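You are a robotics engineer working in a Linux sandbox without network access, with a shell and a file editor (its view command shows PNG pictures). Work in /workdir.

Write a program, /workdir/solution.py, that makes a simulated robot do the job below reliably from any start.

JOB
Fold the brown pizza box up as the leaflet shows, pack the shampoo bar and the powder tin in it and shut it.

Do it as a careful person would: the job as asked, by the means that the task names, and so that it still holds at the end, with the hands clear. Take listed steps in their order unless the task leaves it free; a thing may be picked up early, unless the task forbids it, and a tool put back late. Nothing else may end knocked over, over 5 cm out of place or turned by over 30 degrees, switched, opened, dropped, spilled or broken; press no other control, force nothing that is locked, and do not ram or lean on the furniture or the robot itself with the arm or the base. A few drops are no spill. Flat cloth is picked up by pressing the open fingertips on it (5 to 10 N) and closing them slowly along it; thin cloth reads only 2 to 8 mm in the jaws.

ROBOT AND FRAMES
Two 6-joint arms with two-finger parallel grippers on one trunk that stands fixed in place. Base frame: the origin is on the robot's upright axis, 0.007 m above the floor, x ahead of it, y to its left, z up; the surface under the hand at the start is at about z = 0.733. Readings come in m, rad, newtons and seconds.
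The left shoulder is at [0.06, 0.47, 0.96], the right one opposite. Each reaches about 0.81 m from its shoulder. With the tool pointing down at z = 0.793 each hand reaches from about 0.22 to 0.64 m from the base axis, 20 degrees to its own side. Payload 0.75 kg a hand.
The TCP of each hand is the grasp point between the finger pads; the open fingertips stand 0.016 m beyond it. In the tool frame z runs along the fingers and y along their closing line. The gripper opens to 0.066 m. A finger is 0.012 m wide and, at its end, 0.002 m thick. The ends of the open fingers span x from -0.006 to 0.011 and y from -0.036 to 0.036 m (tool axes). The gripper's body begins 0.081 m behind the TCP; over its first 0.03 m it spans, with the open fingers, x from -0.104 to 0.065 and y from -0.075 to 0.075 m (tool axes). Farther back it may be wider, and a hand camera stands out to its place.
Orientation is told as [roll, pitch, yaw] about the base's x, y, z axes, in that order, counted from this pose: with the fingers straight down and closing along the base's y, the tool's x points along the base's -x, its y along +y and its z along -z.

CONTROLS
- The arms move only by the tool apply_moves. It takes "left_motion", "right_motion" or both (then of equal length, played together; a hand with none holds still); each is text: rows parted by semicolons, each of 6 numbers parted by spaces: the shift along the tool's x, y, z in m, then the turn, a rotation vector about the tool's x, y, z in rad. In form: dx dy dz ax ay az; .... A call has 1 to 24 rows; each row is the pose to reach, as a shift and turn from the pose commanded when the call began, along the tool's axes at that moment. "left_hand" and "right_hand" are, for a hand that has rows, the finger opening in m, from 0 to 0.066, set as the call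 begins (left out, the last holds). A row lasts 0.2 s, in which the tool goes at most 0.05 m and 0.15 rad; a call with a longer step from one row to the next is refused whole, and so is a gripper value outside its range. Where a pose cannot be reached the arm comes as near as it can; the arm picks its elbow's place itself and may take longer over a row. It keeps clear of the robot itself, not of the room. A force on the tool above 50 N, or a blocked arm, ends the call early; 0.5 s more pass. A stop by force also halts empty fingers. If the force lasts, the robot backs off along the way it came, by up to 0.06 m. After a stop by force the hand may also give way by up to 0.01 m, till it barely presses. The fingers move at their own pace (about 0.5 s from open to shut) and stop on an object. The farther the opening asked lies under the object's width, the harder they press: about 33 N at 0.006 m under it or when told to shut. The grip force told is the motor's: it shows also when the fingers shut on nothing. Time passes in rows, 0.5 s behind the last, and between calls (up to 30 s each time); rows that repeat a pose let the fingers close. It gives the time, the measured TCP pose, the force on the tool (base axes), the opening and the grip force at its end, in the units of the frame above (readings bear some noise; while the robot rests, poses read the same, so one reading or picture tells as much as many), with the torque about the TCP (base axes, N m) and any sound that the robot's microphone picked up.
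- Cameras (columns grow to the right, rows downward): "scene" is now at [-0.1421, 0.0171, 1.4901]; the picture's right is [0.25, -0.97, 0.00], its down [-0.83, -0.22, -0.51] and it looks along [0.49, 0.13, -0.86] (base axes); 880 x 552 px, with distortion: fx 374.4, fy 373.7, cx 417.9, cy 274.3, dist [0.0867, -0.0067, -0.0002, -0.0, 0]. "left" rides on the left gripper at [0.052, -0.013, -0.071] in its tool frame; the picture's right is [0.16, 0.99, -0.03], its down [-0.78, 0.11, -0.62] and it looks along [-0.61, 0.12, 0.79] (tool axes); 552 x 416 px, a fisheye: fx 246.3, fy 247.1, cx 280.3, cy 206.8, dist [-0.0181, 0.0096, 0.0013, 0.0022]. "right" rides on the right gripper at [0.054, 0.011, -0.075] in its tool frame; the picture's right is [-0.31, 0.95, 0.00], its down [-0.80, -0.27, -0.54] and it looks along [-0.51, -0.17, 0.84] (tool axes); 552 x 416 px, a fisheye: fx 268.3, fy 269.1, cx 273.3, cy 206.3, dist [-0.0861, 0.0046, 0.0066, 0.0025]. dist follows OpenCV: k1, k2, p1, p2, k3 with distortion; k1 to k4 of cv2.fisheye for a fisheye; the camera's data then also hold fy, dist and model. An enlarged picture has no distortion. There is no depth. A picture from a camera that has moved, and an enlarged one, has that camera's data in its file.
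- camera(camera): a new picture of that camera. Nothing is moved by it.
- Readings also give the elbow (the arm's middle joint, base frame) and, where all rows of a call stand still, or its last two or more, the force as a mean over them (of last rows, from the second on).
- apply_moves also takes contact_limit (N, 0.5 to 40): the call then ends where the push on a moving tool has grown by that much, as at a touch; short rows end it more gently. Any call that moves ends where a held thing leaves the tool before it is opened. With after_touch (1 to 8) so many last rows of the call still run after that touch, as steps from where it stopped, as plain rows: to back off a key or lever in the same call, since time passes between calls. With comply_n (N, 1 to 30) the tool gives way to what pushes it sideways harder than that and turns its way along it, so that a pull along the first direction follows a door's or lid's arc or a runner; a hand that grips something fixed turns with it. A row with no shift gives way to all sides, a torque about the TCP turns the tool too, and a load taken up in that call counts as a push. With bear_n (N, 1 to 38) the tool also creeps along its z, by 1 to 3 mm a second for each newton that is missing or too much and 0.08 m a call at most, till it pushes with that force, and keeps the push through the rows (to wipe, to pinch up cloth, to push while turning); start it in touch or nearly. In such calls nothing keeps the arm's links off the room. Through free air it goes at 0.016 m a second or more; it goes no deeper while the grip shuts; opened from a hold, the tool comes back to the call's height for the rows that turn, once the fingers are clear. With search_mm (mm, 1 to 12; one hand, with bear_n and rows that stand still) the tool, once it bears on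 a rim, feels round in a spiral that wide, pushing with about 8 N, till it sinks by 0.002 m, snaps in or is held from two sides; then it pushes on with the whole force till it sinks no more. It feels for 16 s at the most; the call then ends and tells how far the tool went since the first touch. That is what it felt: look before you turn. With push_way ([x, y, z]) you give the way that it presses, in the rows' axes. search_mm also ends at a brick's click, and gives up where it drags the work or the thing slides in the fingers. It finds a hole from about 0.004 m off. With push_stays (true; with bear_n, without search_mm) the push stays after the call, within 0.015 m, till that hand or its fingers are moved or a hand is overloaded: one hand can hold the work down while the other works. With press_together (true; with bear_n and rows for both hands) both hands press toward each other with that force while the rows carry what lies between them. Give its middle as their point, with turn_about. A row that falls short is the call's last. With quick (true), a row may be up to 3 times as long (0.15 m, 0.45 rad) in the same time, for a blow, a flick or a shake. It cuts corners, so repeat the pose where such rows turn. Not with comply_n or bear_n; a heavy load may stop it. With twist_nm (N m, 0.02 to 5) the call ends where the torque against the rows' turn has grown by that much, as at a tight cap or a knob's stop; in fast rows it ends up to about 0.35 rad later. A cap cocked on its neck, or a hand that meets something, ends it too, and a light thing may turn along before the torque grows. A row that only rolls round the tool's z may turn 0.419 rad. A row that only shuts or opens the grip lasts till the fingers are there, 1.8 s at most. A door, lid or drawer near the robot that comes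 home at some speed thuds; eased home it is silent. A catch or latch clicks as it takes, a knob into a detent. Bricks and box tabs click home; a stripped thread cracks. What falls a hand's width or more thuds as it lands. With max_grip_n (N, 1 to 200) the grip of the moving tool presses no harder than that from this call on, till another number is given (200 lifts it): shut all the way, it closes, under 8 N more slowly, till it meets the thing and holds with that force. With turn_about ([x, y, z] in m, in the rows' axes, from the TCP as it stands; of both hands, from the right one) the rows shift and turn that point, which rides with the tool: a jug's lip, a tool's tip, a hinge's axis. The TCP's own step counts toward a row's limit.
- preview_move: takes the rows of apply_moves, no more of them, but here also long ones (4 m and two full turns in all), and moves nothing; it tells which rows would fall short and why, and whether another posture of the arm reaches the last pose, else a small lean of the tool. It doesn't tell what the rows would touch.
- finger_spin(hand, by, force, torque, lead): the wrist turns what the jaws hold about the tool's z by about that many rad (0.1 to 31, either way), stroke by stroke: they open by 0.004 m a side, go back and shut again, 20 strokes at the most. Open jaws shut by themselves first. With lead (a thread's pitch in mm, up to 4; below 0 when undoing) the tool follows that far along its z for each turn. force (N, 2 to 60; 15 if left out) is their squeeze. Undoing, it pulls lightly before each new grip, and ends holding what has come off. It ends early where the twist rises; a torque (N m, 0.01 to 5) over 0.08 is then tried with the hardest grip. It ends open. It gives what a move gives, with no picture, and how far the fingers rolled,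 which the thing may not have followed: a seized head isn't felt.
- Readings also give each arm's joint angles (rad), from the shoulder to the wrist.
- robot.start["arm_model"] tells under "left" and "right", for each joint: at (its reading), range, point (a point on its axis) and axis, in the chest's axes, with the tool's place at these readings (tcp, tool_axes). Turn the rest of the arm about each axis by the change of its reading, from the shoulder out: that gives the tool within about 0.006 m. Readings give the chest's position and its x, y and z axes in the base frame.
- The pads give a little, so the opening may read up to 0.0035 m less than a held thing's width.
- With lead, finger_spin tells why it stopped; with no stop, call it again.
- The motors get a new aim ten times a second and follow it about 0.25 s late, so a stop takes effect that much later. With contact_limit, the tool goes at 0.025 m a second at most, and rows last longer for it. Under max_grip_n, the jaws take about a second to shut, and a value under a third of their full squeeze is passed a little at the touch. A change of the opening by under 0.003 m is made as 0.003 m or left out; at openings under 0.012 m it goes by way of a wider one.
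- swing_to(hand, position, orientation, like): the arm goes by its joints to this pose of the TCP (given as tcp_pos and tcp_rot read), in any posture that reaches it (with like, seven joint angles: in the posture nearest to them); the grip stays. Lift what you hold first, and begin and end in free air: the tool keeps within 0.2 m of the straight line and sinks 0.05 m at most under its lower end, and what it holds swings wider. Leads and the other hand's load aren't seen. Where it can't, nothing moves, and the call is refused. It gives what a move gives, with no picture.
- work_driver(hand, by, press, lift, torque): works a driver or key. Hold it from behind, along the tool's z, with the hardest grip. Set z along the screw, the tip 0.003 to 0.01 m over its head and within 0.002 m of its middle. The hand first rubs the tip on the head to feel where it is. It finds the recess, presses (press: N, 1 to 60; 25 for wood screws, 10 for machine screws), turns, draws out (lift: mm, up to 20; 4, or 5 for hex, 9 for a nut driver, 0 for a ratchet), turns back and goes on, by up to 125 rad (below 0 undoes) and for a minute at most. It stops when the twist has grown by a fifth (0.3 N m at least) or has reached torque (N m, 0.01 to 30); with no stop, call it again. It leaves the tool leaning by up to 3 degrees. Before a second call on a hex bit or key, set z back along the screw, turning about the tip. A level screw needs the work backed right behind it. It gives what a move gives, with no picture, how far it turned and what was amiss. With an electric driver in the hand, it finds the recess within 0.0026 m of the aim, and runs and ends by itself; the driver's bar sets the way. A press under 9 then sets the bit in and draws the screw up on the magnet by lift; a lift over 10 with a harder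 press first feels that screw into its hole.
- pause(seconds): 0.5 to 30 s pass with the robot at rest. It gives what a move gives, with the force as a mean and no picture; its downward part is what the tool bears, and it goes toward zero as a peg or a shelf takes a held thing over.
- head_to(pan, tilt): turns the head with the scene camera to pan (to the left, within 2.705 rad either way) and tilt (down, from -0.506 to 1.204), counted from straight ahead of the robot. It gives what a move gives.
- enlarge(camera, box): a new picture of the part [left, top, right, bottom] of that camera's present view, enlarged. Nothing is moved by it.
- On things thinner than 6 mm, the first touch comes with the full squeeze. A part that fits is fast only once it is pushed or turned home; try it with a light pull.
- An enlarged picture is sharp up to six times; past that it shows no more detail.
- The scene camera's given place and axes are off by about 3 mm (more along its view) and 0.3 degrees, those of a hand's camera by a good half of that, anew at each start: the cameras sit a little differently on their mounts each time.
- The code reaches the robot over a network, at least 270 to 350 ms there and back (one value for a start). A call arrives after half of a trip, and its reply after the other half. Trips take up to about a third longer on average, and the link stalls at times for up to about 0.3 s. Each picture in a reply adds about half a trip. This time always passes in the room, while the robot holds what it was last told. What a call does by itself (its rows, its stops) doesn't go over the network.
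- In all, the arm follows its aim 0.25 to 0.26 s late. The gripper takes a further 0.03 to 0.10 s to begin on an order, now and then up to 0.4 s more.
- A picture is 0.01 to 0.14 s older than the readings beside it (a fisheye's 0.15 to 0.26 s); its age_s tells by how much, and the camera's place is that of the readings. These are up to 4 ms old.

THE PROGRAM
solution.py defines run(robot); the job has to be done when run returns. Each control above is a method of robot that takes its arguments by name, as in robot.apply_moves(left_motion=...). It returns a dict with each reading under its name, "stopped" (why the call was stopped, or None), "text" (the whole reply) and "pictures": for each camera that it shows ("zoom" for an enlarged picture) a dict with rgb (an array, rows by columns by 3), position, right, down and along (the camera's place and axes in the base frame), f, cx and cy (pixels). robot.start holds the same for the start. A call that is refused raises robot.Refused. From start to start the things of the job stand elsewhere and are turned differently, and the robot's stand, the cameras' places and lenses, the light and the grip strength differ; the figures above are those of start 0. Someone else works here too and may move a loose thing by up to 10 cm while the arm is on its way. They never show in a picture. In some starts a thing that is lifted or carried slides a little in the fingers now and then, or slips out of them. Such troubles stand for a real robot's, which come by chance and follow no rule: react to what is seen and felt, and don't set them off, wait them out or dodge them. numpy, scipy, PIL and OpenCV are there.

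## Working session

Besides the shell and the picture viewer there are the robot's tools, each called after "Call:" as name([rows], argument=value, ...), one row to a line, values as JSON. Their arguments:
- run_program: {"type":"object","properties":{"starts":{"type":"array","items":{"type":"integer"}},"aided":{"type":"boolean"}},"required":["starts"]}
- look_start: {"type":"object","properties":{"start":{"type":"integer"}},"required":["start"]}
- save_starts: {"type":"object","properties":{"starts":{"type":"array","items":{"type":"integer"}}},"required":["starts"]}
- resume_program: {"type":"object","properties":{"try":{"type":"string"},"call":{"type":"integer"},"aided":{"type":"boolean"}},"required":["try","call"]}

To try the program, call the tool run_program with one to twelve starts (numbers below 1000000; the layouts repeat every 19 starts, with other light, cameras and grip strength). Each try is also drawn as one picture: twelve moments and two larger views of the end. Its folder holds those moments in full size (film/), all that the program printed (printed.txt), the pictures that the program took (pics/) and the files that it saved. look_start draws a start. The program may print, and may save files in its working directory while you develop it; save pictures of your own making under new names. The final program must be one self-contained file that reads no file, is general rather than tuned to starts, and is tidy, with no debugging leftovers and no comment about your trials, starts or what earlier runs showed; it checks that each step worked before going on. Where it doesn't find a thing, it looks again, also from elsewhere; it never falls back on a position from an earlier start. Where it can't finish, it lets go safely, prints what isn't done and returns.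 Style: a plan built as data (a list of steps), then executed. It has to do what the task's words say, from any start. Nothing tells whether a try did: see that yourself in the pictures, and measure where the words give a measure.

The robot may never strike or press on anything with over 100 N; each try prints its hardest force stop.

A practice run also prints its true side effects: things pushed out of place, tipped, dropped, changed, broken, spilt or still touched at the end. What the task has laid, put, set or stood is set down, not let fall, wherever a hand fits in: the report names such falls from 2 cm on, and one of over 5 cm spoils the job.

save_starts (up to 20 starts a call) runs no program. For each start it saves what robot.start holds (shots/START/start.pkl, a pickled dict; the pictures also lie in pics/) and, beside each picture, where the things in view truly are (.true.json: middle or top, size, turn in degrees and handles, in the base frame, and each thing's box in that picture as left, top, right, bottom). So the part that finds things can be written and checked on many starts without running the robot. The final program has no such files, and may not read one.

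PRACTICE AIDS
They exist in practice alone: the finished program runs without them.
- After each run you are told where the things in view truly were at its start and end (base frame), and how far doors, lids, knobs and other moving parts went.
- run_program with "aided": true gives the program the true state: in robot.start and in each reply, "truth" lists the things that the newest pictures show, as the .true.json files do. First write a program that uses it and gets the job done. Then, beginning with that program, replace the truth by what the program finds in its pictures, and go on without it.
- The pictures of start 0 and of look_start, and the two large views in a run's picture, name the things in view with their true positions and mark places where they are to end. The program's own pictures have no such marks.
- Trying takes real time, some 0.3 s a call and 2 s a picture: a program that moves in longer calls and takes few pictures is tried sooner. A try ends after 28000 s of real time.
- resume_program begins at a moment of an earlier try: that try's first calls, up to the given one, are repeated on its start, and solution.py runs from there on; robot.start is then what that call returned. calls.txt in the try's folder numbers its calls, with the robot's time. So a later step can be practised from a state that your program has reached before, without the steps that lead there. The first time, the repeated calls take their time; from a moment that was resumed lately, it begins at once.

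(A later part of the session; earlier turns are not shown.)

View /workdir/runs/041_start4/film.png

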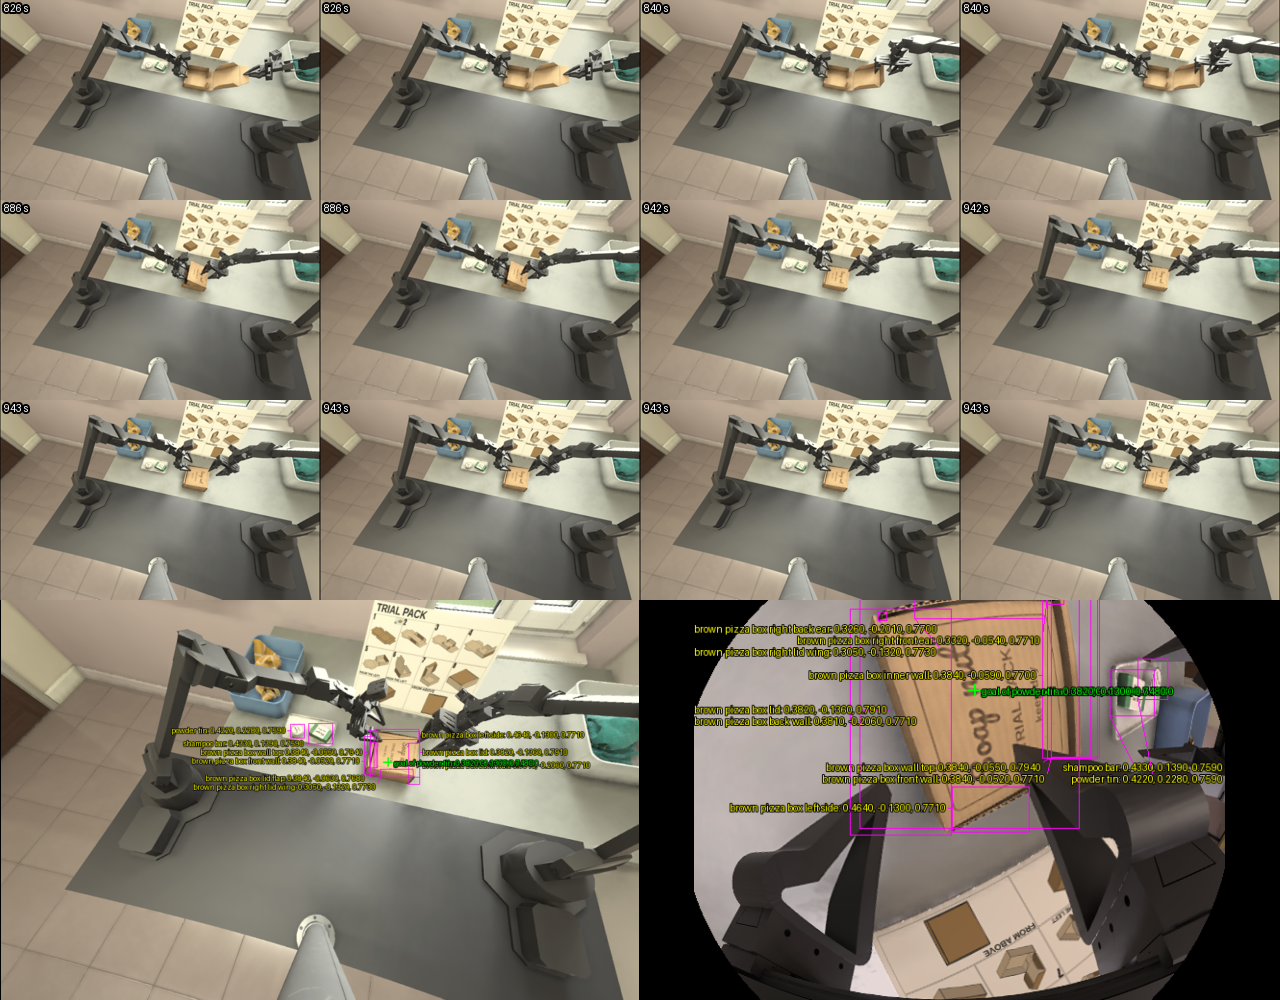

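```bash
cd /workdir && ls && ls dev && wc -l dev/*.py && cat mk.sh show.sh
```

```text
dev
geo.py
mk.sh
mont.py
pics
rect.py
runs
shots
show.sh
solution.py
start0
tab.py
v
cal0.py
cal1.py
dry.py
e1.py
e10.py
e11.py
e12.py
e13.py
e14.py
e15.py
e16.py
e17.py
e18.py
e19.py
e2.py
e20.py
e21.py
e22.py
e23.py
e24.py
e25.py
e26.py
e27.py
e28.py
e29.py
e3.py
e30.py
e31.py
e4.py
e5.py
e6.py
e7.py
e8.py
e9.py
id.py
id2.py
id3.py
lay.py
lib0.py
lib1.py
lib2.py
   59 dev/cal0.py
   27 dev/cal1.py
   36 dev/dry.py
   25 dev/e1.py
   18 dev/e10.py
   14 dev/e11.py
   12 dev/e12.py
   21 dev/e13.py
    9 dev/e14.py
   14 dev/e15.py
   13 dev/e16.py
   22 dev/e17.py
   11 dev/e18.py
   21 dev/e19.py
   28 dev/e2.py
   21 dev/e20.py
   19 dev/e21.py
   18 dev/e22.py
   30 dev/e23.py
   28 dev/e24.py
   23 dev/e25.py
   12 dev/e26.py
   37 dev/e27.py
   26 dev/e28.py
   19 dev/e29.py
   22 dev/e3.py
   24 dev/e30.py
   32 dev/e31.py
   21 dev/e4.py
   19 dev/e5.py
   19 dev/e6.py
    8 dev/e7.py
    6 dev/e8.py
   14 dev/e9.py
    9 dev/id.py
   29 dev/id2.py
   15 dev/id3.py
   23 dev/lay.py
   81 dev/lib0.py
   46 dev/lib1.py
  182 dev/lib2.py
 1113 total
cd /workdir; cat dev/lib0.py dev/lib1.py dev/lib2.py dev/$1.py > solution.py
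python - $2 $3 <<'P'
import sys,pickle,glob
s=None
if len(sys.argv)>2:
    d=glob.glob('runs/'+sys.argv[1]+'*')[0]; t=[float(l.split()[1]) for l in open(d+'/calls.txt') if l.split()[0]==sys.argv[2]][0]
    S=pickle.load(open(d+'/state.pkl','rb')); s=S[max(k for k in S if k<=t+.01)]
open('solution.py','a').write('STATE=%r\n'%s)
P
#!/bin/bash
cd /workdir; R=$(ls -d runs/* | tail -1); date +%T; cut -c1-300 $R/log.txt
python mont.py v/a.jpg ${1:-3} ${2:-520} $(ls $R/pics/*${3:-zoom}.png | grep -v /000_)
```

```bash
cd /workdir && cat dev/lib0.py dev/lib1.py
```

```text
import numpy as np, cv2, pickle
from scipy.spatial.transform import Rotation as Rot, Slerp
np.set_printoptions(precision=4,suppress=True,linewidth=200)
R0=np.diag([-1.,1,-1])
def rv(v): return Rot.from_rotvec(np.asarray(v,float)).as_matrix()
def rlog(R): return Rot.from_matrix(R).as_rotvec()
def Rx(d): return rv([np.radians(d),0,0])
def Ry(d): return rv([0,np.radians(d),0])
def Rz(d): return rv([0,0,np.radians(d)])
def unit(v): v=np.asarray(v,float); return v/np.linalg.norm(v)
def frame(z,y):
    z=unit(z); y=unit(np.asarray(y,float)-z*np.dot(y,z)); return np.stack([np.cross(y,z),y,z],1)
H=('left','right')
class Bot:
    def __init__(s,robot):
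        s.r=robot; s.last=robot.start; s.cmd={h:s.pose(h) for h in H}; s.T={}; s.note(robot.start)
    def note(s,r):
        for t in r.get('truth') or []: s.T[t['name'].replace('brown pizza ','').replace('box ','')]=t
    def pose(s,h): return np.array(s.last[h+'_tcp_pos']),Rot.from_euler('xyz',s.last[h+'_tcp_rot']).as_matrix()@R0
    def force(s,h): return np.array(s.last[h+'_contact_force'])
    def send(s,paths,grip={},**kw):
        n=max(len(p) for p in paths.values())
        paths={h:list(p)+[p[-1]]*(n-len(p)) for h,p in paths.items()}
        for k in range(0,n,24):
            a=dict(kw)
            for h,p in paths.items():
                p0,Q=s.cmd[h]
                a[h+'_motion']=';'.join(' '.join('%.5f'%x for x in np.r_[Q.T@(q-p0),rlog(Q.T@R)]) for q,R in p[k:k+24])
                if h in grip and grip[h] is not None: a[h+'_hand']=grip[h]
            s.last=s.r.apply_moves(**a); s.note(s.last)
            for h,p in paths.items(): s.cmd[h]=p[k:k+24][-1]
            if s.last['stopped']:
                print('STOP',s.last['stopped'])
                for h in paths: s.cmd[h]=s.pose(h)
                return False
        return True
    def line(s,a,b,step=0.04,turn=0.14):
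        w=rlog(a[1].T@b[1]); n=int(max(1,np.ceil(np.linalg.norm(b[0]-a[0])/step),np.ceil(np.linalg.norm(w)/turn)))
        return [(a[0]+(b[0]-a[0])*k/n,a[1]@rv(w*k/n)) for k in range(1,n+1)]
    def go(s,h,p=None,R=None,grip=None,step=0.04,turn=0.14,**kw):
        p=s.cmd[h][0] if p is None else np.array(p,float); R=s.cmd[h][1] if R is None else R
        return s.send({h:s.line(s.cmd[h],(p,R),step,turn)},{h:grip},**kw)
    def show(s,h,tag=''):
        p,R=s.pose(h); print(tag,h,'t',s.last['time_s'],'pos',p,'err mm',((p-s.cmd[h][0])*1000).round(1),'deg',np.degrees(rlog(R@s.cmd[h][1].T)).round(1),'F',s.force(h),'w',s.last[h+'_gripper_width'])
    def cam(s,c):
        r=s.r.camera(camera=c); s.note(r); return r['pictures'][c]
    def zoom(s,pic,P,half=73,c='scene'):
        u,v=project(pic,np.array(P)[None])[0]; hh,w=pic['rgb'].shape[:2]; hv=half*hh/w
        u=np.clip(u,half,w-half);v=np.clip(v,hv,hh-hv)
        r=s.r.enlarge(camera=c,box=[int(u-half),int(v-hv),int(u+half),int(v+hv)]); s.note(r); return r['pictures']['zoom']
def project(m,P):
    D=P-m['position']; z=D@np.array(m['along']); x=D@np.array(m['right']); y=D@np.array(m['down'])
    if m.get('model')=='fisheye':
        r=np.hypot(x,y); t=np.arctan2(r,z); k=m['dist']; q=t*(1+k[0]*t**2+k[1]*t**4+k[2]*t**6+k[3]*t**8)/np.maximum(r,1e-9); x,y=x*q,y*q
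    else:
        x,y=x/z,y/z
        if 'dist' in m:
            k=m['dist']; r=x*x+y*y; q=1+k[0]*r+k[1]*r*r+k[4]*r**3
            x,y=x*q+2*k[2]*x*y+k[3]*(r+2*x*x),y*q+k[2]*(r+2*y*y)+2*k[3]*x*y
    return np.stack([m['f']*x+m['cx'],m.get('fy',m['f'])*y+m['cy']],-1)
SG={'left':-1.,'right':1.}
SH={h:np.array([0.06,-0.47*SG[h],0.96]) for h in H}
L1,L2,L3,A1=0.30585,0.3,0.1997,0.196
def rz(a): c,s=np.cos(a),np.sin(a); return np.array([[c,-s,0],[s,c,0],[0,0,1.]])
def ry(a): c,s=np.cos(a),np.sin(a); return np.array([[c,0,s],[0,1.,0],[-s,0,c]])
def fk(h,q,jac=False):
    s=SG[h]; A=rz(s*q[0]); e=SH[h]+L1*(A@ry(q[1]+A1))[:,2]; B=A@ry(q[1]+q[2]); w=e+L2*B[:,2]
    C=B@rz(s*q[3]); R=C@ry(q[4])@rz(s*q[5]); p=w+L3*R[:,2]
    if not jac: return p,R
    ax=np.array([s*A[:,2],A[:,1],A[:,1],s*B[:,2],C[:,1],s*R[:,2]]); at=np.array([SH[h],SH[h],e,w,w,w])
    return np.r_[np.cross(ax,p-at).T,ax.T]
def ik(h,p,R):
    s=SG[h]; w=p-L3*R[:,2]-SH[h]; a=np.arctan2(w[1],w[0]); d=np.linalg.norm(w)
    c=(d*d-L1*L1-L2*L2)/(2*L1*L2)
    if abs(c)>1: return None
    bend=np.arccos(c); up=np.arctan2(np.hypot(w[0],w[1]),w[2])-np.arctan2(L2*np.sin(bend),L1+L2*c)
    W=(rz(a)@ry(up+bend)).T@R
    q=np.array([s*a,up-A1,bend+A1,s*np.arctan2(W[1,2],W[0,2]),np.arccos(np.clip(W[2,2],-1,1)),s*np.arctan2(W[2,1],-W[2,0])])
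    if FLIP[h]: q[3]-=np.pi*np.sign(q[3]); q[5]-=np.pi*np.sign(q[5]); q[4]*=-1
    return q
FLIP={h:False for h in H}
TIP=np.array([0.003,0,0.016])
FRIC=np.array([5.4,12.5,6.5,2,1.3,6])/1000; SAG=np.array([0,9,-4,0,6,0])/1000
KP=np.array([43,265,227,78,37,10.4])
_f=None
def print(*a):
    global _f
    _f=_f or open('log.txt','w'); _f.write(' '.join(str(x) for x in a)+'\n'); _f.flush()
class Bot2(Bot):
    def __init__(s,robot,off):
        super().__init__(robot); s.off=off; s.F={h:np.zeros(3) for h in H}; s.q={h:None for h in H}; s.bias={h:np.zeros(6) for h in H}; s.aim={h:s.tip(h) for h in H}; s.sc=robot.start['pictures'].get('scene')
    def tip(s,h):
        p,R=s.pose(h); p,R=fk(h,ik(h,p,R)+s.off[h]); return p+R@TIP,R
    def play(s,paths,grip={},F={},**kw):
        out={}
        for h,path in paths.items():
            out[h]=[]; F0=s.F[h]; F1=np.array(F.get(h) if F.get(h) is not None else F0,float); s.F[h]=F1
            for k,(p,R) in enumerate(path):
                q=ik(h,p-R@TIP,R)
                if q is None: raise RuntimeError(f'unreachable {h} {p}')
                f=F0+(F1-F0)*(k+1)/len(path)
                q=q+fk(h,q,True).T@np.r_[f,np.cross(R@TIP,f)]/KP
                if s.q[h] is not None: s.bias[h]=np.clip(s.bias[h]+4*(q-s.q[h]),-FRIC,FRIC)
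                s.q[h]=q
                out[h].append(fk(h,q-s.off[h]-SAG+s.bias[h]))
            s.aim[h]=path[-1]
        ok=s.send(out,grip,**kw)
        t=[l for l in s.last['text'].split('\n') if not l.startswith(('stops so far','left_','right_','time_s','chest','head pan','left joints','right joints'))]
        if t: print(t)
        return ok
    def mv(s,h,p=None,R=None,grip=None,step=0.03,turn=0.1,F=None,n=1,**kw):
        p=s.aim[h][0] if p is None else np.array(p,float); R=s.aim[h][1] if R is None else R
        step=min(step,np.linalg.norm(p-s.aim[h][0])/n+1e-9); path=s.line(s.aim[h],(p,R),step,turn); path+=[path[-1]]*(n-len(path))
        return s.play({h:path},{h:grip},{h:F},**kw)
    def sync(s,h,g=1.0):
        a=ik(h,*s.cmd[h]); s.cmd[h]=fk(h,a+g*(ik(h,*s.pose(h))-SAG+s.bias[h]-a))
    def setbox(s):
        t=s.T['box']; s.B=Rz(t['yaw']-180); s.c=np.array(t['centre'])-[0,0,0.0015]
    def P(s,x,y,z): return s.c+s.B@np.array([x,y,z])/1000
    def loc(s,p): return (s.B.T@(p-s.c)*1000).round(1)
    def st(s,h,tag='',keys=()):
        t=s.T['box']
        print(tag,h[0],'aim',s.loc(s.aim[h][0]),'tip',s.loc(s.tip(h)[0]),'F',(s.B.T@s.force(h)).round(0),'box',s.loc(np.array(t['centre'])).round(0),t['yaw'],t['tilt'],'w',round(s.last[h+'_gripper_width']*1000,1),s.last[h+'_gripper_force'],[s.T[k]['now'] for k in keys if k in s.T])
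def tool(lx,ly,yaw):
    """lean toward +x by lx, toward +y by ly; yaw of the closing line from y"""
    return Rx(-ly)@Ry(lx)@Rz(yaw)@R0
OFF4={'left':np.array([-18.7,0.2,-1.3,47.7,15.2,-40.3])/1000,'right':np.array([11,13.3,-15.6,-44.4,19.7,-17.1])/1000}
```

```bash
cd /workdir && cat dev/lib2.py dev/cal0.py dev/cal1.py
```

```text
ALL=('left side','right side','left front ear','right front ear','left back ear','right back ear','front wall','wall top','inner wall','back wall','lid','left lid wing','right lid wing','lid flap')
DZ={'right':-1.3,'left':0}
def pinch(b,h,o,u,L,sign,K,N=16,F=30,top=50,gap=5):
    """o: crease point (box mm), u outward"""
    o=np.array([*o,DZ[h]]);u=np.array([*u,0.]);n=np.array([0,0,1.])
    def inner(x,z,lean,w):
        l=np.radians(lean); d=np.cos(l)*u-np.sin(l)*n
        return b.P(*(o+x*u+z*n+d*w/2)),b.B@frame(-np.cos(l)*n-np.sin(l)*u,sign*d)
    w0=min(66,L+gap+6)
    b.mv(h,*inner(-gap-2,80,3,w0),grip=w0/1000); b.sync(h)
    b.mv(h,*inner(-gap-2,12,3,w0)); b.sync(h);b.mv(h,*inner(-gap-2,3,3,w0),step=.003)
    b.mv(h,F=(0,0,-F),n=4)
    b.mv(h,*inner(-gap-2,3,3,L+gap+2),grip=0.0,max_grip_n=N,n=5); b.st(h,'close',K)
    for seg in np.arange(1,top+1,1.).reshape(-1,5):
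        path=[]
        for a in np.radians(seg):
            dx,dz=gap+L*np.cos(a),L*np.sin(a)-3
            path.append(inner(-gap,3,-np.degrees(np.arctan2(dz,dx)),np.hypot(dx,dz)))
        b.play({h:path},{h:0.0},max_grip_n=N); b.st(h,seg[-1],K)
    lean=-np.degrees(np.arctan2(dz,dx))
    b.mv(h,*inner(-gap,3,lean,66),F=(0,0,0),n=3,grip=.066,max_grip_n=200)
    b.mv(h,*inner(-gap,60,0,66)); b.st(h,'up',K)
def clamp(b,h,o,u,sign,K,angles,r=20):
    o=np.array([*o,DZ[h]+1.5]);u=np.array([*u,0.]);n=np.array([0,0,1.])
    def at(a,r,x=0):
        a=np.radians(a);d=np.cos(a)*u+np.sin(a)*n
        return b.P(*(o+r*d+x*u)),b.B@frame(-d,sign*(np.sin(a)*u-np.cos(a)*n))
    b.mv(h,*at(90,70,20),grip=.066);b.mv(h,*at(90,r*.7,20))
    b.mv(h,*at(90,r,0),grip=0.0,n=6); b.st(h,'clamped',K); a0=90
    for a in angles:
        b.mv(h,*at(a0,r),grip=0.0,n=4)
        b.play({h:[at(x,r) for x in np.linspace(a0,a,8)]}); b.st(h,a,K)
        a0=a-18
        b.mv(h,*at(a0,r),grip=.04,n=3); b.st(h,'let go',K); b.setbox()
    b.mv(h,*at(90,90),grip=.066); b.st(h,'up',K)

def drag(b,h,at,d,yaw=0,R=None):
    R=b.B@(tool(0,0,90) if R is None else R)
    b.mv(h,b.P(*at,80),R,grip=.066); b.sync(h); b.mv(h,b.P(*at,12)); b.mv(h,b.P(*at,3+DZ[h]),F=(0,0,-8),n=5)
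    b.mv(h,b.aim[h][0]+[*d,0],Rz(yaw)@R,step=.008,turn=.03); b.mv(h,b.aim[h][0]+[0,0,.004],F=(0,0,0),n=3); b.mv(h,b.aim[h][0]+[0,0,.07]); b.st(h,'dragged'); b.setbox()

REC=[]
_send=Bot.send
def send(s,paths,grip={},**kw):
    ok=_send(s,paths,grip,**kw)
    for h in paths: REC.append((h,ik(h,*s.cmd[h]),ik(h,*s.pose(h)),s.force(h),np.array(s.last[h+'_moment'])))
    pickle.dump(REC,open('rec.pkl','wb'))
    return ok
Bot.send=send
def swing(b,h,p,R,grip=None):
    q=ik(h,p-R@TIP,R); b.q[h]=q; b.bias[h]=np.zeros(6); b.F[h]=np.zeros(3); b.aim[h]=(np.array(p),R); q=q-b.off[h]-SAG; b.cmd[h]=fk(h,q)
    b.last=b.r.swing_to(hand=h,position=list(b.cmd[h][0]),orientation=list(Rot.from_matrix(b.cmd[h][1]@R0).as_euler('xyz')),like=list(np.insert(q,2,0))); b.note(b.last)
    b.cmd[h]=b.pose(h); anchor(b,h,grip)
def ratchet(b,h,o,u,L,sign,k,goal,gap=4):
    o=np.array([*o,DZ[h]]);u=np.array([*u,0.]);n=np.array([0,0,1.]);K=[k]
    def inner(x,z,lean,w):
        l=np.radians(lean); d=np.cos(l)*u-np.sin(l)*n
        return b.P(*(o+x*u+z*n+d*w/2)),b.B@frame(-np.cos(l)*n-np.sin(l)*u,sign*d)
    swing(b,h,*inner(-gap-2,70,3,60))
    for i in range(6):
        b.setbox(); a0=b.T[k]['now']; w=gap+L*np.cos(np.radians(a0)); w0=max(20,min(66,w+8)); l0=3 if a0<20 else 0
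        N,F=(16,28) if a0<4 else (12,18) if a0<20 else (10,10)
        b.mv(h,*inner(-gap-2,12,l0,w0),grip=w0/1000,max_grip_n=200,n=2); b.mv(h,*inner(-gap-2,3,l0,w0),step=.003)
        b.mv(h,F=(0,0,-F),n=3)
        b.mv(h,*inner(-gap-2,3,l0,w+2 if a0<55 else 5),grip=0.0,max_grip_n=N,n=6); b.st(h,'close',K)
        w=b.last[h+'_gripper_width']*1000
        if w<12: break
        top=25 if a0<4 else 45
        for seg in np.array_split(np.arange(0,top+1,1.5),1 if a0<4 else 3):
            b.play({h:[inner(-gap,3,l0-a,w) for a in seg]}); b.st(h,seg[-1],K)
        b.mv(h,*inner(-gap,4,l0-top+12,w),F=(0,0,0),n=4)
        b.mv(h,*inner(-gap,15,0,min(66,w+8)),grip=min(66,w+8)/1000,max_grip_n=200,n=4); b.st(h,'up',K)
    b.mv(h,*inner(-1.5,4,0,3),F=(0,0,-2),grip=0.0,max_grip_n=200,n=4); b.st(h,'shut',K)
    for top in goal:
        b.mv(h,*inner(-1.5,5,0,3),grip=0.0,n=4)
        b.mv(h,*inner(-1.5,5,-top,3),turn=.04); b.st(h,top,K)
        b.mv(h,*inner(-1.5,5,0,3),F=(0,0,0),turn=.06); b.mv(h,*inner(-15,8,0,30),grip=.03,n=3); b.st(h,'let go',K); b.setbox()
    b.mv(h,*inner(-15,75,0,30)); b.st(h,'done',K)
def over(b,h,o,u,L,sign,k,D=40):
    b.setbox()
    o=np.array([*o,DZ[h]]);u=np.array([*u,0.]);n=np.array([0,0,1.]);K=[k]
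    def inner(x,z,lean,w):
        l=np.radians(lean); d=np.cos(l)*u-np.sin(l)*n
        return b.P(*(o+x*u+z*n+d*w/2)),b.B@frame(-np.cos(l)*n-np.sin(l)*u,sign*d)
    swing(b,h,*inner(-35,70,0,66))
    b.mv(h,*inner(-35,12,0,66),grip=.066,max_grip_n=200,n=4); b.mv(h,*inner(-D,3,-3,66),F=(0,0,-20),n=5)
    for a,l in ((75,3),(85,8),(97,16),(108,25),(118,33),(128,41),(138,47),(148,48),(158,48),(168,48),(178,48)):
        c,s=np.cos(np.radians(a)),np.sin(np.radians(a));C,S=np.cos(np.radians(l)),np.sin(np.radians(l))
        x,z=D+L*c+1.5*s,L*s-1.5-1.5*c
        w=max(x*C+z*S-.087*(z*C-x*S),(D*s+1.5*c+1.5)/(s*C-c*S))
        if not b.mv(h,*inner(-D,3,-l,w),grip=max(0,w-2.5)/1000,n=4): break
        b.st(h,(a,round(w,1)),K)
    side(b,'left',b.P(60,0,30))
    b.mv(h,*inner(-D,3,-45,66),F=(0,0,-3),grip=.066,n=4); b.mv(h,*inner(-25,12,0,66)); b.mv(h,*inner(-25,70,0,66)); b.st(h,'up',K)
def watch(b,h,at,dist=.16,az=None,el=40):
    d=at-SH[h]; az=np.arctan2(d[1],d[0]) if az is None else np.radians(az); el=np.radians(el)
    z=np.array([np.cos(az)*np.cos(el),np.sin(az)*np.cos(el),-np.sin(el)])
    R=frame(z,np.cross([0,0,1.],z))@Ry(35)
    swing(b,h,at-dist*z+R@[-.05,0,.087],R)
def side(b,h,at,half=70):
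    p,R=b.pose(h); t,Q=b.tip(h); at=p+R@TIP+R@Q.T@(at-t)
    c={'left':([.052,-.013,-.071],[.16,.99,-.03],[-.78,.11,-.62],[-.61,.12,.79]),'right':([.054,.011,-.075],[-.31,.95,0],[-.8,-.27,-.54],[-.51,-.17,.84])}[h]
    b.zoom(b.cam(h) if h not in CAMS else dict(CAMS[h][0],**{k:(p if k=='position' else 0)+R@v for k,v in CAMS[h][1].items()}),at,half,h)
CAMS={}
def ratchet(b,h,o,u,L,sign,k,goal,gap=4,cycles=7):
    o=np.array([*o,DZ[h]]);u=np.array([*u,0.]);n=np.array([0,0,1.]);K=[k] if isinstance(k,str) else k
    def inner(x,z,lean,w):
        l=np.radians(lean); d=np.cos(l)*u-np.sin(l)*n
        return b.P(*(o+x*u+z*n+d*w/2)),b.B@frame(-np.cos(l)*n-np.sin(l)*u,sign*d)
    ok=False
    for i in range(cycles):
        b.setbox(); a0=sum(b.T[x]['now'] for x in K); w=gap+L*np.cos(np.radians(a0)); w0=max(20,min(66,w+8)); l0=3 if a0<4 else 0
        if not ok: swing(b,h,*inner(-gap-2,60,l0,w0))
        N,F=(16,26) if a0<4 else (12,16) if a0<20 else (10,10) if a0<30 else (200,8)
        b.mv(h,*inner(-gap-2,12,l0,w0),grip=w0/1000,max_grip_n=200,n=2)
        b.mv(h,*inner(-gap-2,3,l0,w0),step=.003)
        b.mv(h,F=(0,0,-F),n=3)
        b.mv(h,*inner(-gap-2,3,l0,w+2 if a0<30 else w/2),grip=0.0,max_grip_n=min(N,16),n=6); b.st(h,'close',K)
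        w=b.last[h+'_gripper_width']*1000
        if w<12: break
        top=25 if a0<4 else 45
        ok=b.play({h:[inner(-gap,3,l0-a,w) for a in np.linspace(0,top,24)]}); b.st(h,top,K)
        w0=min(66,w+10)
        ok&=b.play({h:[inner(-gap,3+k*.5,l0-top+k*3,w0) for k in range(4)]},{h:w0/1000},{h:(0,0,0)},max_grip_n=200)
        ok&=b.mv(h,*inner(-gap,15 if ok and i<cycles-1 else 60,0,w0),n=4); b.st(h,'up',K)
    if not goal: return
    b.setbox()
    b.mv(h,*inner(-1.5,4,0,3),F=(0,0,-5),grip=0.0,max_grip_n=200,n=4); b.st(h,'shut',K)
    b.mv(h,*inner(-3,4,-goal,3),turn=.05); b.st(h,goal,K)
    b.mv(h,*inner(-1.5,5,5,3),F=(0,0,0),turn=.08); b.mv(h,*inner(-15,8,0,40),grip=.04,n=3)
    b.mv(h,*inner(-15,75,0,40)); b.st(h,'done',ALL[:6]); b.setbox()
def hold(b,h,at,R,F=22):
    swing(b,h,b.P(*at,70),b.B@R); b.mv(h,b.P(*at,12),grip=.066); b.mv(h,b.P(*at,6+DZ[h]),n=2); b.mv(h,F=(0,0,-F),n=5); b.st(h,'hold')
def release(b,h,up=.07):
    b.mv(h,F=(0,0,0),n=4); b.mv(h,b.aim[h][0]+[0,0,up])
def ear(b,h,sx,sy,R,top=140,r=36):
    k=('left' if sx>0 else 'right'); a=np.radians(b.T[k+' side']['now']); K=[k+' side',k+(' front' if sy>0 else ' back')+' ear']
    up=np.array([sx*np.cos(a),0,np.sin(a)]); n=np.array([-sx*np.sin(a),0,np.cos(a)]); d=np.array([0,sy,0.])
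    def at(e,z=0):
        e=np.radians(e); return b.P(*(np.array([sx*81.5,sy*73.3,1.5+z])+up*26+r*(d*np.cos(e)+n*np.sin(e))-11*(n*np.cos(e)-d*np.sin(e)))),b.B@R
    swing(b,h,*at(-25,45)); b.mv(h,grip=0.0,n=3); b.mv(h,*at(-25))
    b.play({h:[at(e) for e in np.linspace(-25,90,16)]}); b.st(h,90,K)
    b.play({h:[at(e) for e in np.linspace(90,top,8)]}); b.st(h,top,K)
    b.play({h:[at(e) for e in np.linspace(top,70,6)]+[at(70,25),at(70,50)]}); b.st(h,'ear',K); b.setbox()

def ear(b,h,sx,sy,yaw,top=128,r=38):
    k=('left' if sx>0 else 'right'); K=[k+' side',k+(' front' if sy>0 else ' back')+' ear']
    n=np.array([-sx,0,0.]); d=np.array([0,sy,0.])
    def at(e,z=14,x=0):
        a=np.radians(e); return b.P(*(np.array([sx*(81.5+x),sy*73.3,z])+r*(d*np.cos(a)+n*np.sin(a)))),b.B@tool(0,0,yaw+sx*sy*e)
    swing(b,h,*at(0,75,10)); b.mv(h,*at(0,70,10),grip=0.05,n=2); b.st(h,'hover');b.mv(h,*at(0,14,10)); b.mv(h,*at(0),grip=0,max_grip_n=12,n=6); b.st(h,0,K)
    for a in (0,30,60,90):
        b.play({h:[at(e,14+min(e,30)/15) for e in np.linspace(a,a+30 if a<90 else top,8)]}); b.st(h,a+30,K); print(b.last[h+'_moment'])
    b.play({h:[at(e,16) for e in np.linspace(top,75,9)]})
    b.mv(h,grip=.025,max_grip_n=200,n=2); b.mv(h,*at(75,85)); b.st(h,'ear',K); b.setbox()

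def anchor(b,h,grip=None):
    p,R=b.aim[h]; a,Q=fk(h,ik(h,p-R@TIP,R)-np.array([1,1,-1,1,1,1])*FRIC*2.5)
    b.play({h:[(a+Q@TIP,Q)]*2+[(p,R)]*3},{h:grip}); c=b.cmd[h][0]; b.sync(h); print('anchor',h[0],b.last['time_s'],((b.cmd[h][0]-c)*1000).round(1))
def chain(f,T,s=36,out=1.5):
    a=np.radians([f,f+T/2,f+T]); L=np.array([48,6.8,s])
    return 76.6+L@np.cos(a)+out*np.sin(a[2]),1.5+L@np.sin(a)-out*np.cos(a[2])
STATES={}
_play=Bot2.play
def play(s,*a,**k):
    ok=_play(s,*a,**k); STATES[s.last['time_s']]=pickle.dumps({k:getattr(s,k) for k in('cmd','F','q','bias','aim','B','c','T')}); pickle.dump(STATES,open('state.pkl','wb')); return ok
Bot2.play=play
def begin(robot):
    b=Bot2(robot,OFF4); b.__dict__.update(pickle.loads(STATE) if STATE else {}); b.sc=b.cam('scene')
    if not STATE: b.setbox()
    return b
def lean(az,l,spin=0):
    """hand body displaced toward azimuth az by l degrees; spin 0: fisheye on the lower side"""
    return Rz(az)@Ry(l)@Rz(spin+180)@R0
HINGE={'back wall':(None,(0,-76.6),(0,-1)),'lid':('back wall',(0,-124.6),(0,-1)),'lid flap':('lid',(0,-267.7),(0,-1)),'left lid wing':('lid',(77,0),(1,0)),'right lid wing':('lid',(-77,0),(-1,0))}
def place(n,A):
    if n is None: return np.eye(3),np.array([0,0,1.5])
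    par,o,u=HINGE[n]; R,t=place(par,A); o=np.array([*o,0.]); Q=rv(np.cross([*u,0],[0,0,1.])*np.radians(A.get(n,0)))
    return R@Q,t+R@(o-Q@o)
def grasp(b,n,A,g,a,sign):
    R,t=place(n,A); return b.P(*(R@[*g,0]+t)),b.B@R@frame([-a[0],-a[1],0],[0,0,sign])
def angles(b): return {k:b.T[k]['now'] for k in HINGE if k in b.T}
import sys; sys.path.insert(0,'dev')
from lib0 import *
from scipy.optimize import least_squares
from scipy.ndimage import map_coordinates
half=[[(0,-177),(27.5,-177),(29,-180),(61,-180),(62,-177),(76,-177),(78.5,-131.4),(78.5,-124.6),(83,-124.6),(83,-82)],
 [(84.8,-78),(84.8,-132.3),(118.5,-132.3),(128,-112.5),(128,-74)],[(129.6,-73.3),(129.6,73.3)],[(128,74),(128,108),(118.5,128),(84.8,128),(84.8,78)],
 [(81.5,78),(81.5,124.6)],[(79,131),(88,133),(97,140),(106,151),(117.5,174),(117.5,245),(79,260)],[(72.5,268),(61,306.5),(0,306.5)],
 [(26.5,-67.4),(63.5,-67.4),(63.5,-72.2),(26.5,-72.2),(26.5,-67.4)]]
P=[];N=[];ID=[];segs=[]
for l in half:
    for a,b in zip(l,l[1:]):
        a,b=np.array(a),np.array(b);L=np.linalg.norm(b-a);t=(b-a)/L;n=np.array([t[1],-t[0]])
        if L<4.5: continue
        segs.append((a,b))
        for s in np.linspace(2,L-2,max(1,int(L/2.5))):
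            for m in (1,-1): P.append([m*(a+t*s)[0],(a+t*s)[1],1.5]);N.append([m*n[0],n[1],0]);ID.append(len(segs)-1)
P=np.array(P)/1000;N=np.array(N);ID=np.array(ID)
def finger(w,s):
    return np.array([[x+2.5,s*(w*500+y),z] for z,hx,y0,y1 in ((16,6,0,2),(-37,24,3,23),(-55,29,5,27),(-81,22,6,27)) for x in(-hx,hx) for y in(y0,y1)])/1000
def cam(m,p,R): m=dict(m);m['position']=p;m['right'],m['down'],m['along']=R.T;return m
def campose(m): return m['position'],np.stack([m['right'],m['down'],m['along']],1)
def fit(m,Pw,Nw,mask,name=None):
    rgb=m['rgb'].astype('f');c=cv2.GaussianBlur(rgb[...,0]-rgb[...,2],(0,0),.7)
    p0,Q0=campose(m);x=np.zeros(6)
    pr=lambda x,X:project(cam(m,p0+x[:3],rv(x[3:])@Q0),X)
    for rad in (25,25,15,15,8,5,3,3):
        u=pr(x,Pw);t=pr(x,Pw+np.cross([0,0,1.],Nw)*1e-4)-u;n=np.stack([-t[:,1],t[:,0]],1);n/=np.linalg.norm(n,axis=1)[:,None]
        n*=np.sign(np.sum(n*(pr(x,Pw+Nw*1e-4)-u),1))[:,None]
        s=np.arange(-rad,rad+.01,.25);S=u[:,None]+s[None,:,None]*n[:,None]
        f=lambda im,S:map_coordinates(im,[S[...,1],S[...,0]],order=1)
        g=(f(c,S-n[:,None])-f(c,S+n[:,None]))*(f(mask,S)>.99)
        k=g.argmax(1);ok=(g.max(1)>12)&(f(mask,u)>.99)&(k>0)&(k<len(s)-1);E=u+s[k,None]*n
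        r=least_squares(lambda x:np.r_[np.sum((pr(x,Pw[ok])-E[ok])*n[ok],1),x[:3]*rad*20],x,loss='cauchy',f_scale=rad/6,x_scale=.01);x=r.x
    res=r.fun[:-3]
    if name:
        im=cv2.resize(m['rgb'][...,::-1],None,fx=2,fy=2)
        for a in pr(x,Pw)[ok]: cv2.circle(im,tuple(((a+.5)*2-.5).round().astype(int)),1,(255,0,0),-1)
        cv2.imwrite(name,im)
    return p0+x[:3],rv(x[3:])@Q0,ok,E,n,np.median(abs(res))
if __name__=='__main__':
    log,z,T=pickle.load(open(sys.argv[1]+'/log.pkl','rb'))
    c=np.array(T['box']['centre']);d=np.array(T['lid']['centre'])-T['inner wall']['centre'];B=rz(np.arctan2(d[1],d[0])-np.pi/2)
    out=[]
    for i,e in enumerate(log):
        m=e['pic'];h=e['h'];r=e['r']
        if m is None: continue
        p=np.array(r[h+'_tcp_pos']);R=Rot.from_euler('xyz',r[h+'_tcp_rot']).as_matrix()@R0
        mask=np.ones(m['rgb'].shape[:2],'f')
        for s in(1,-1):
            V=finger(.066,s);V=np.concatenate([V*a+V.mean(0)*0+np.roll(V,4,0)*(1-a) for a in(0,.3,.6)])
            cv2.fillConvexPoly(mask,cv2.convexHull(project(m,V@R.T+p).astype('i')),0)
        mask[cv2.blur(m['rgb'].max(2),(9,9))<15]=0
        mask=cv2.erode(mask,np.ones((13,13)))
        pc,Q,ok,E,n,res=fit(m,P@B.T+c,N@B.T,mask,f'v/c{len(out)}.png')
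        p0,Q0=campose(m);D=Q@Q0.T;tip=p+R[:,2]*.016;tt=pc+D@(tip-p0)
        q=ik(h,p,R)
        print(h,ok.sum(),res.round(2),'tip',((tt-tip)*1000).round(1),'rot(arm frame)',np.degrees(rz(SG[h]*q[0]).T@rlog(D)).round(1),q.round(2))
        out.append(dict(h=h,p=p,R=R,q=q,m={k:v for k,v in m.items() if k!='rgb'},pc=pc,Q=Q,ok=ok,E=E,n=n,res=res,qc=ik(h,*e['cmd']),qprev=ik(h,*log[i-2]['cmd'])))
    pickle.dump((out,c,B),open(sys.argv[1]+'/fit.pkl','wb'))
import sys; sys.path.insert(0,'dev')
from cal0 import *
out,c,B=pickle.load(open(sys.argv[1]+'/fit.pkl','rb'))
def grav(h,q):
    s=SG[h]; A=rz(s*q[0]); e=SH[h]+L1*(A@ry(q[1]+A1))[:,2]; Bm=A@ry(q[1]+q[2]); w=e+L2*Bm[:,2]
    C=Bm@rz(s*q[3]); R=C@ry(q[4])@rz(s*q[5])
    ax=np.array([s*A[:,2],A[:,1],A[:,1],s*Bm[:,2],C[:,1],s*R[:,2]]); at=np.array([SH[h],SH[h],e,w,w,w])
    t=np.zeros(6)
    for n,m,x in ((2,.8,SH[h]*.3+e*.7),(3,.75,e*.3+w*.7),(6,.75,w+.08*R[:,2]-.01*R[:,0])):
        t[:n]+=(np.cross(ax,x-at)@[0,0,-9.8*m])[:n]
    return t
for h in H:
    D=[e for e in out if e['h']==h]
    for name,act in (('off',[0]),('off+cam',[0,1]),('off+cam+base',[0,1,2]),('off+cam+grav',[0,1,3]),('off+cam+back',[0,1,4]),('off+cam+scale',[0,1,5]),('off+cam+grav+tanh',[0,1,3,6]),('off+cam+tanh',[0,1,6]),('off+cam+grav+back',[0,1,3,4]),('all',[0,1,2,3,4,6])):
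        def res(y):
            x=np.zeros((7,6));x[act]=y.reshape(-1,6);o=[]
            for e in D:
                p0,Q0=campose(e['m']);t=e['R'].T@(p0-e['p'])+x[1,:3];Qt=rv(x[1,3:])@e['R'].T@Q0
                g=grav(h,e['q'])
                p,R=fk(h,e['q']+x[0]+x[3]*g+x[4]*np.sign(e['qc']-e['qprev'])+x[5]*e['q']+x[6]*np.tanh(g/.05))
                p=rv(x[2,3:])@(p-c)+c+x[2,:3];R=rv(x[2,3:])@R
                tip=Q0.T@(e['p']+.016*e['R'][:,2]-p0)
                o.append(np.r_[(p+R@(t+Qt@tip)-e['pc']-e['Q']@tip)*1000,np.degrees(rlog(R@Qt@e['Q'].T))*3])
            return np.r_[np.ravel(o),y*10,x[1]*100]
        r=least_squares(res,np.zeros(6*len(act)));f=r.fun[:6*len(D)].reshape(-1,6)
        print(h,name,(f.std(0)/[1,1,1,3,3,3]).round(2))
        if name in('off+cam','off+cam+grav','off+cam+grav+tanh','all'): print((r.x.reshape(-1,6)*1000).round(1))
```

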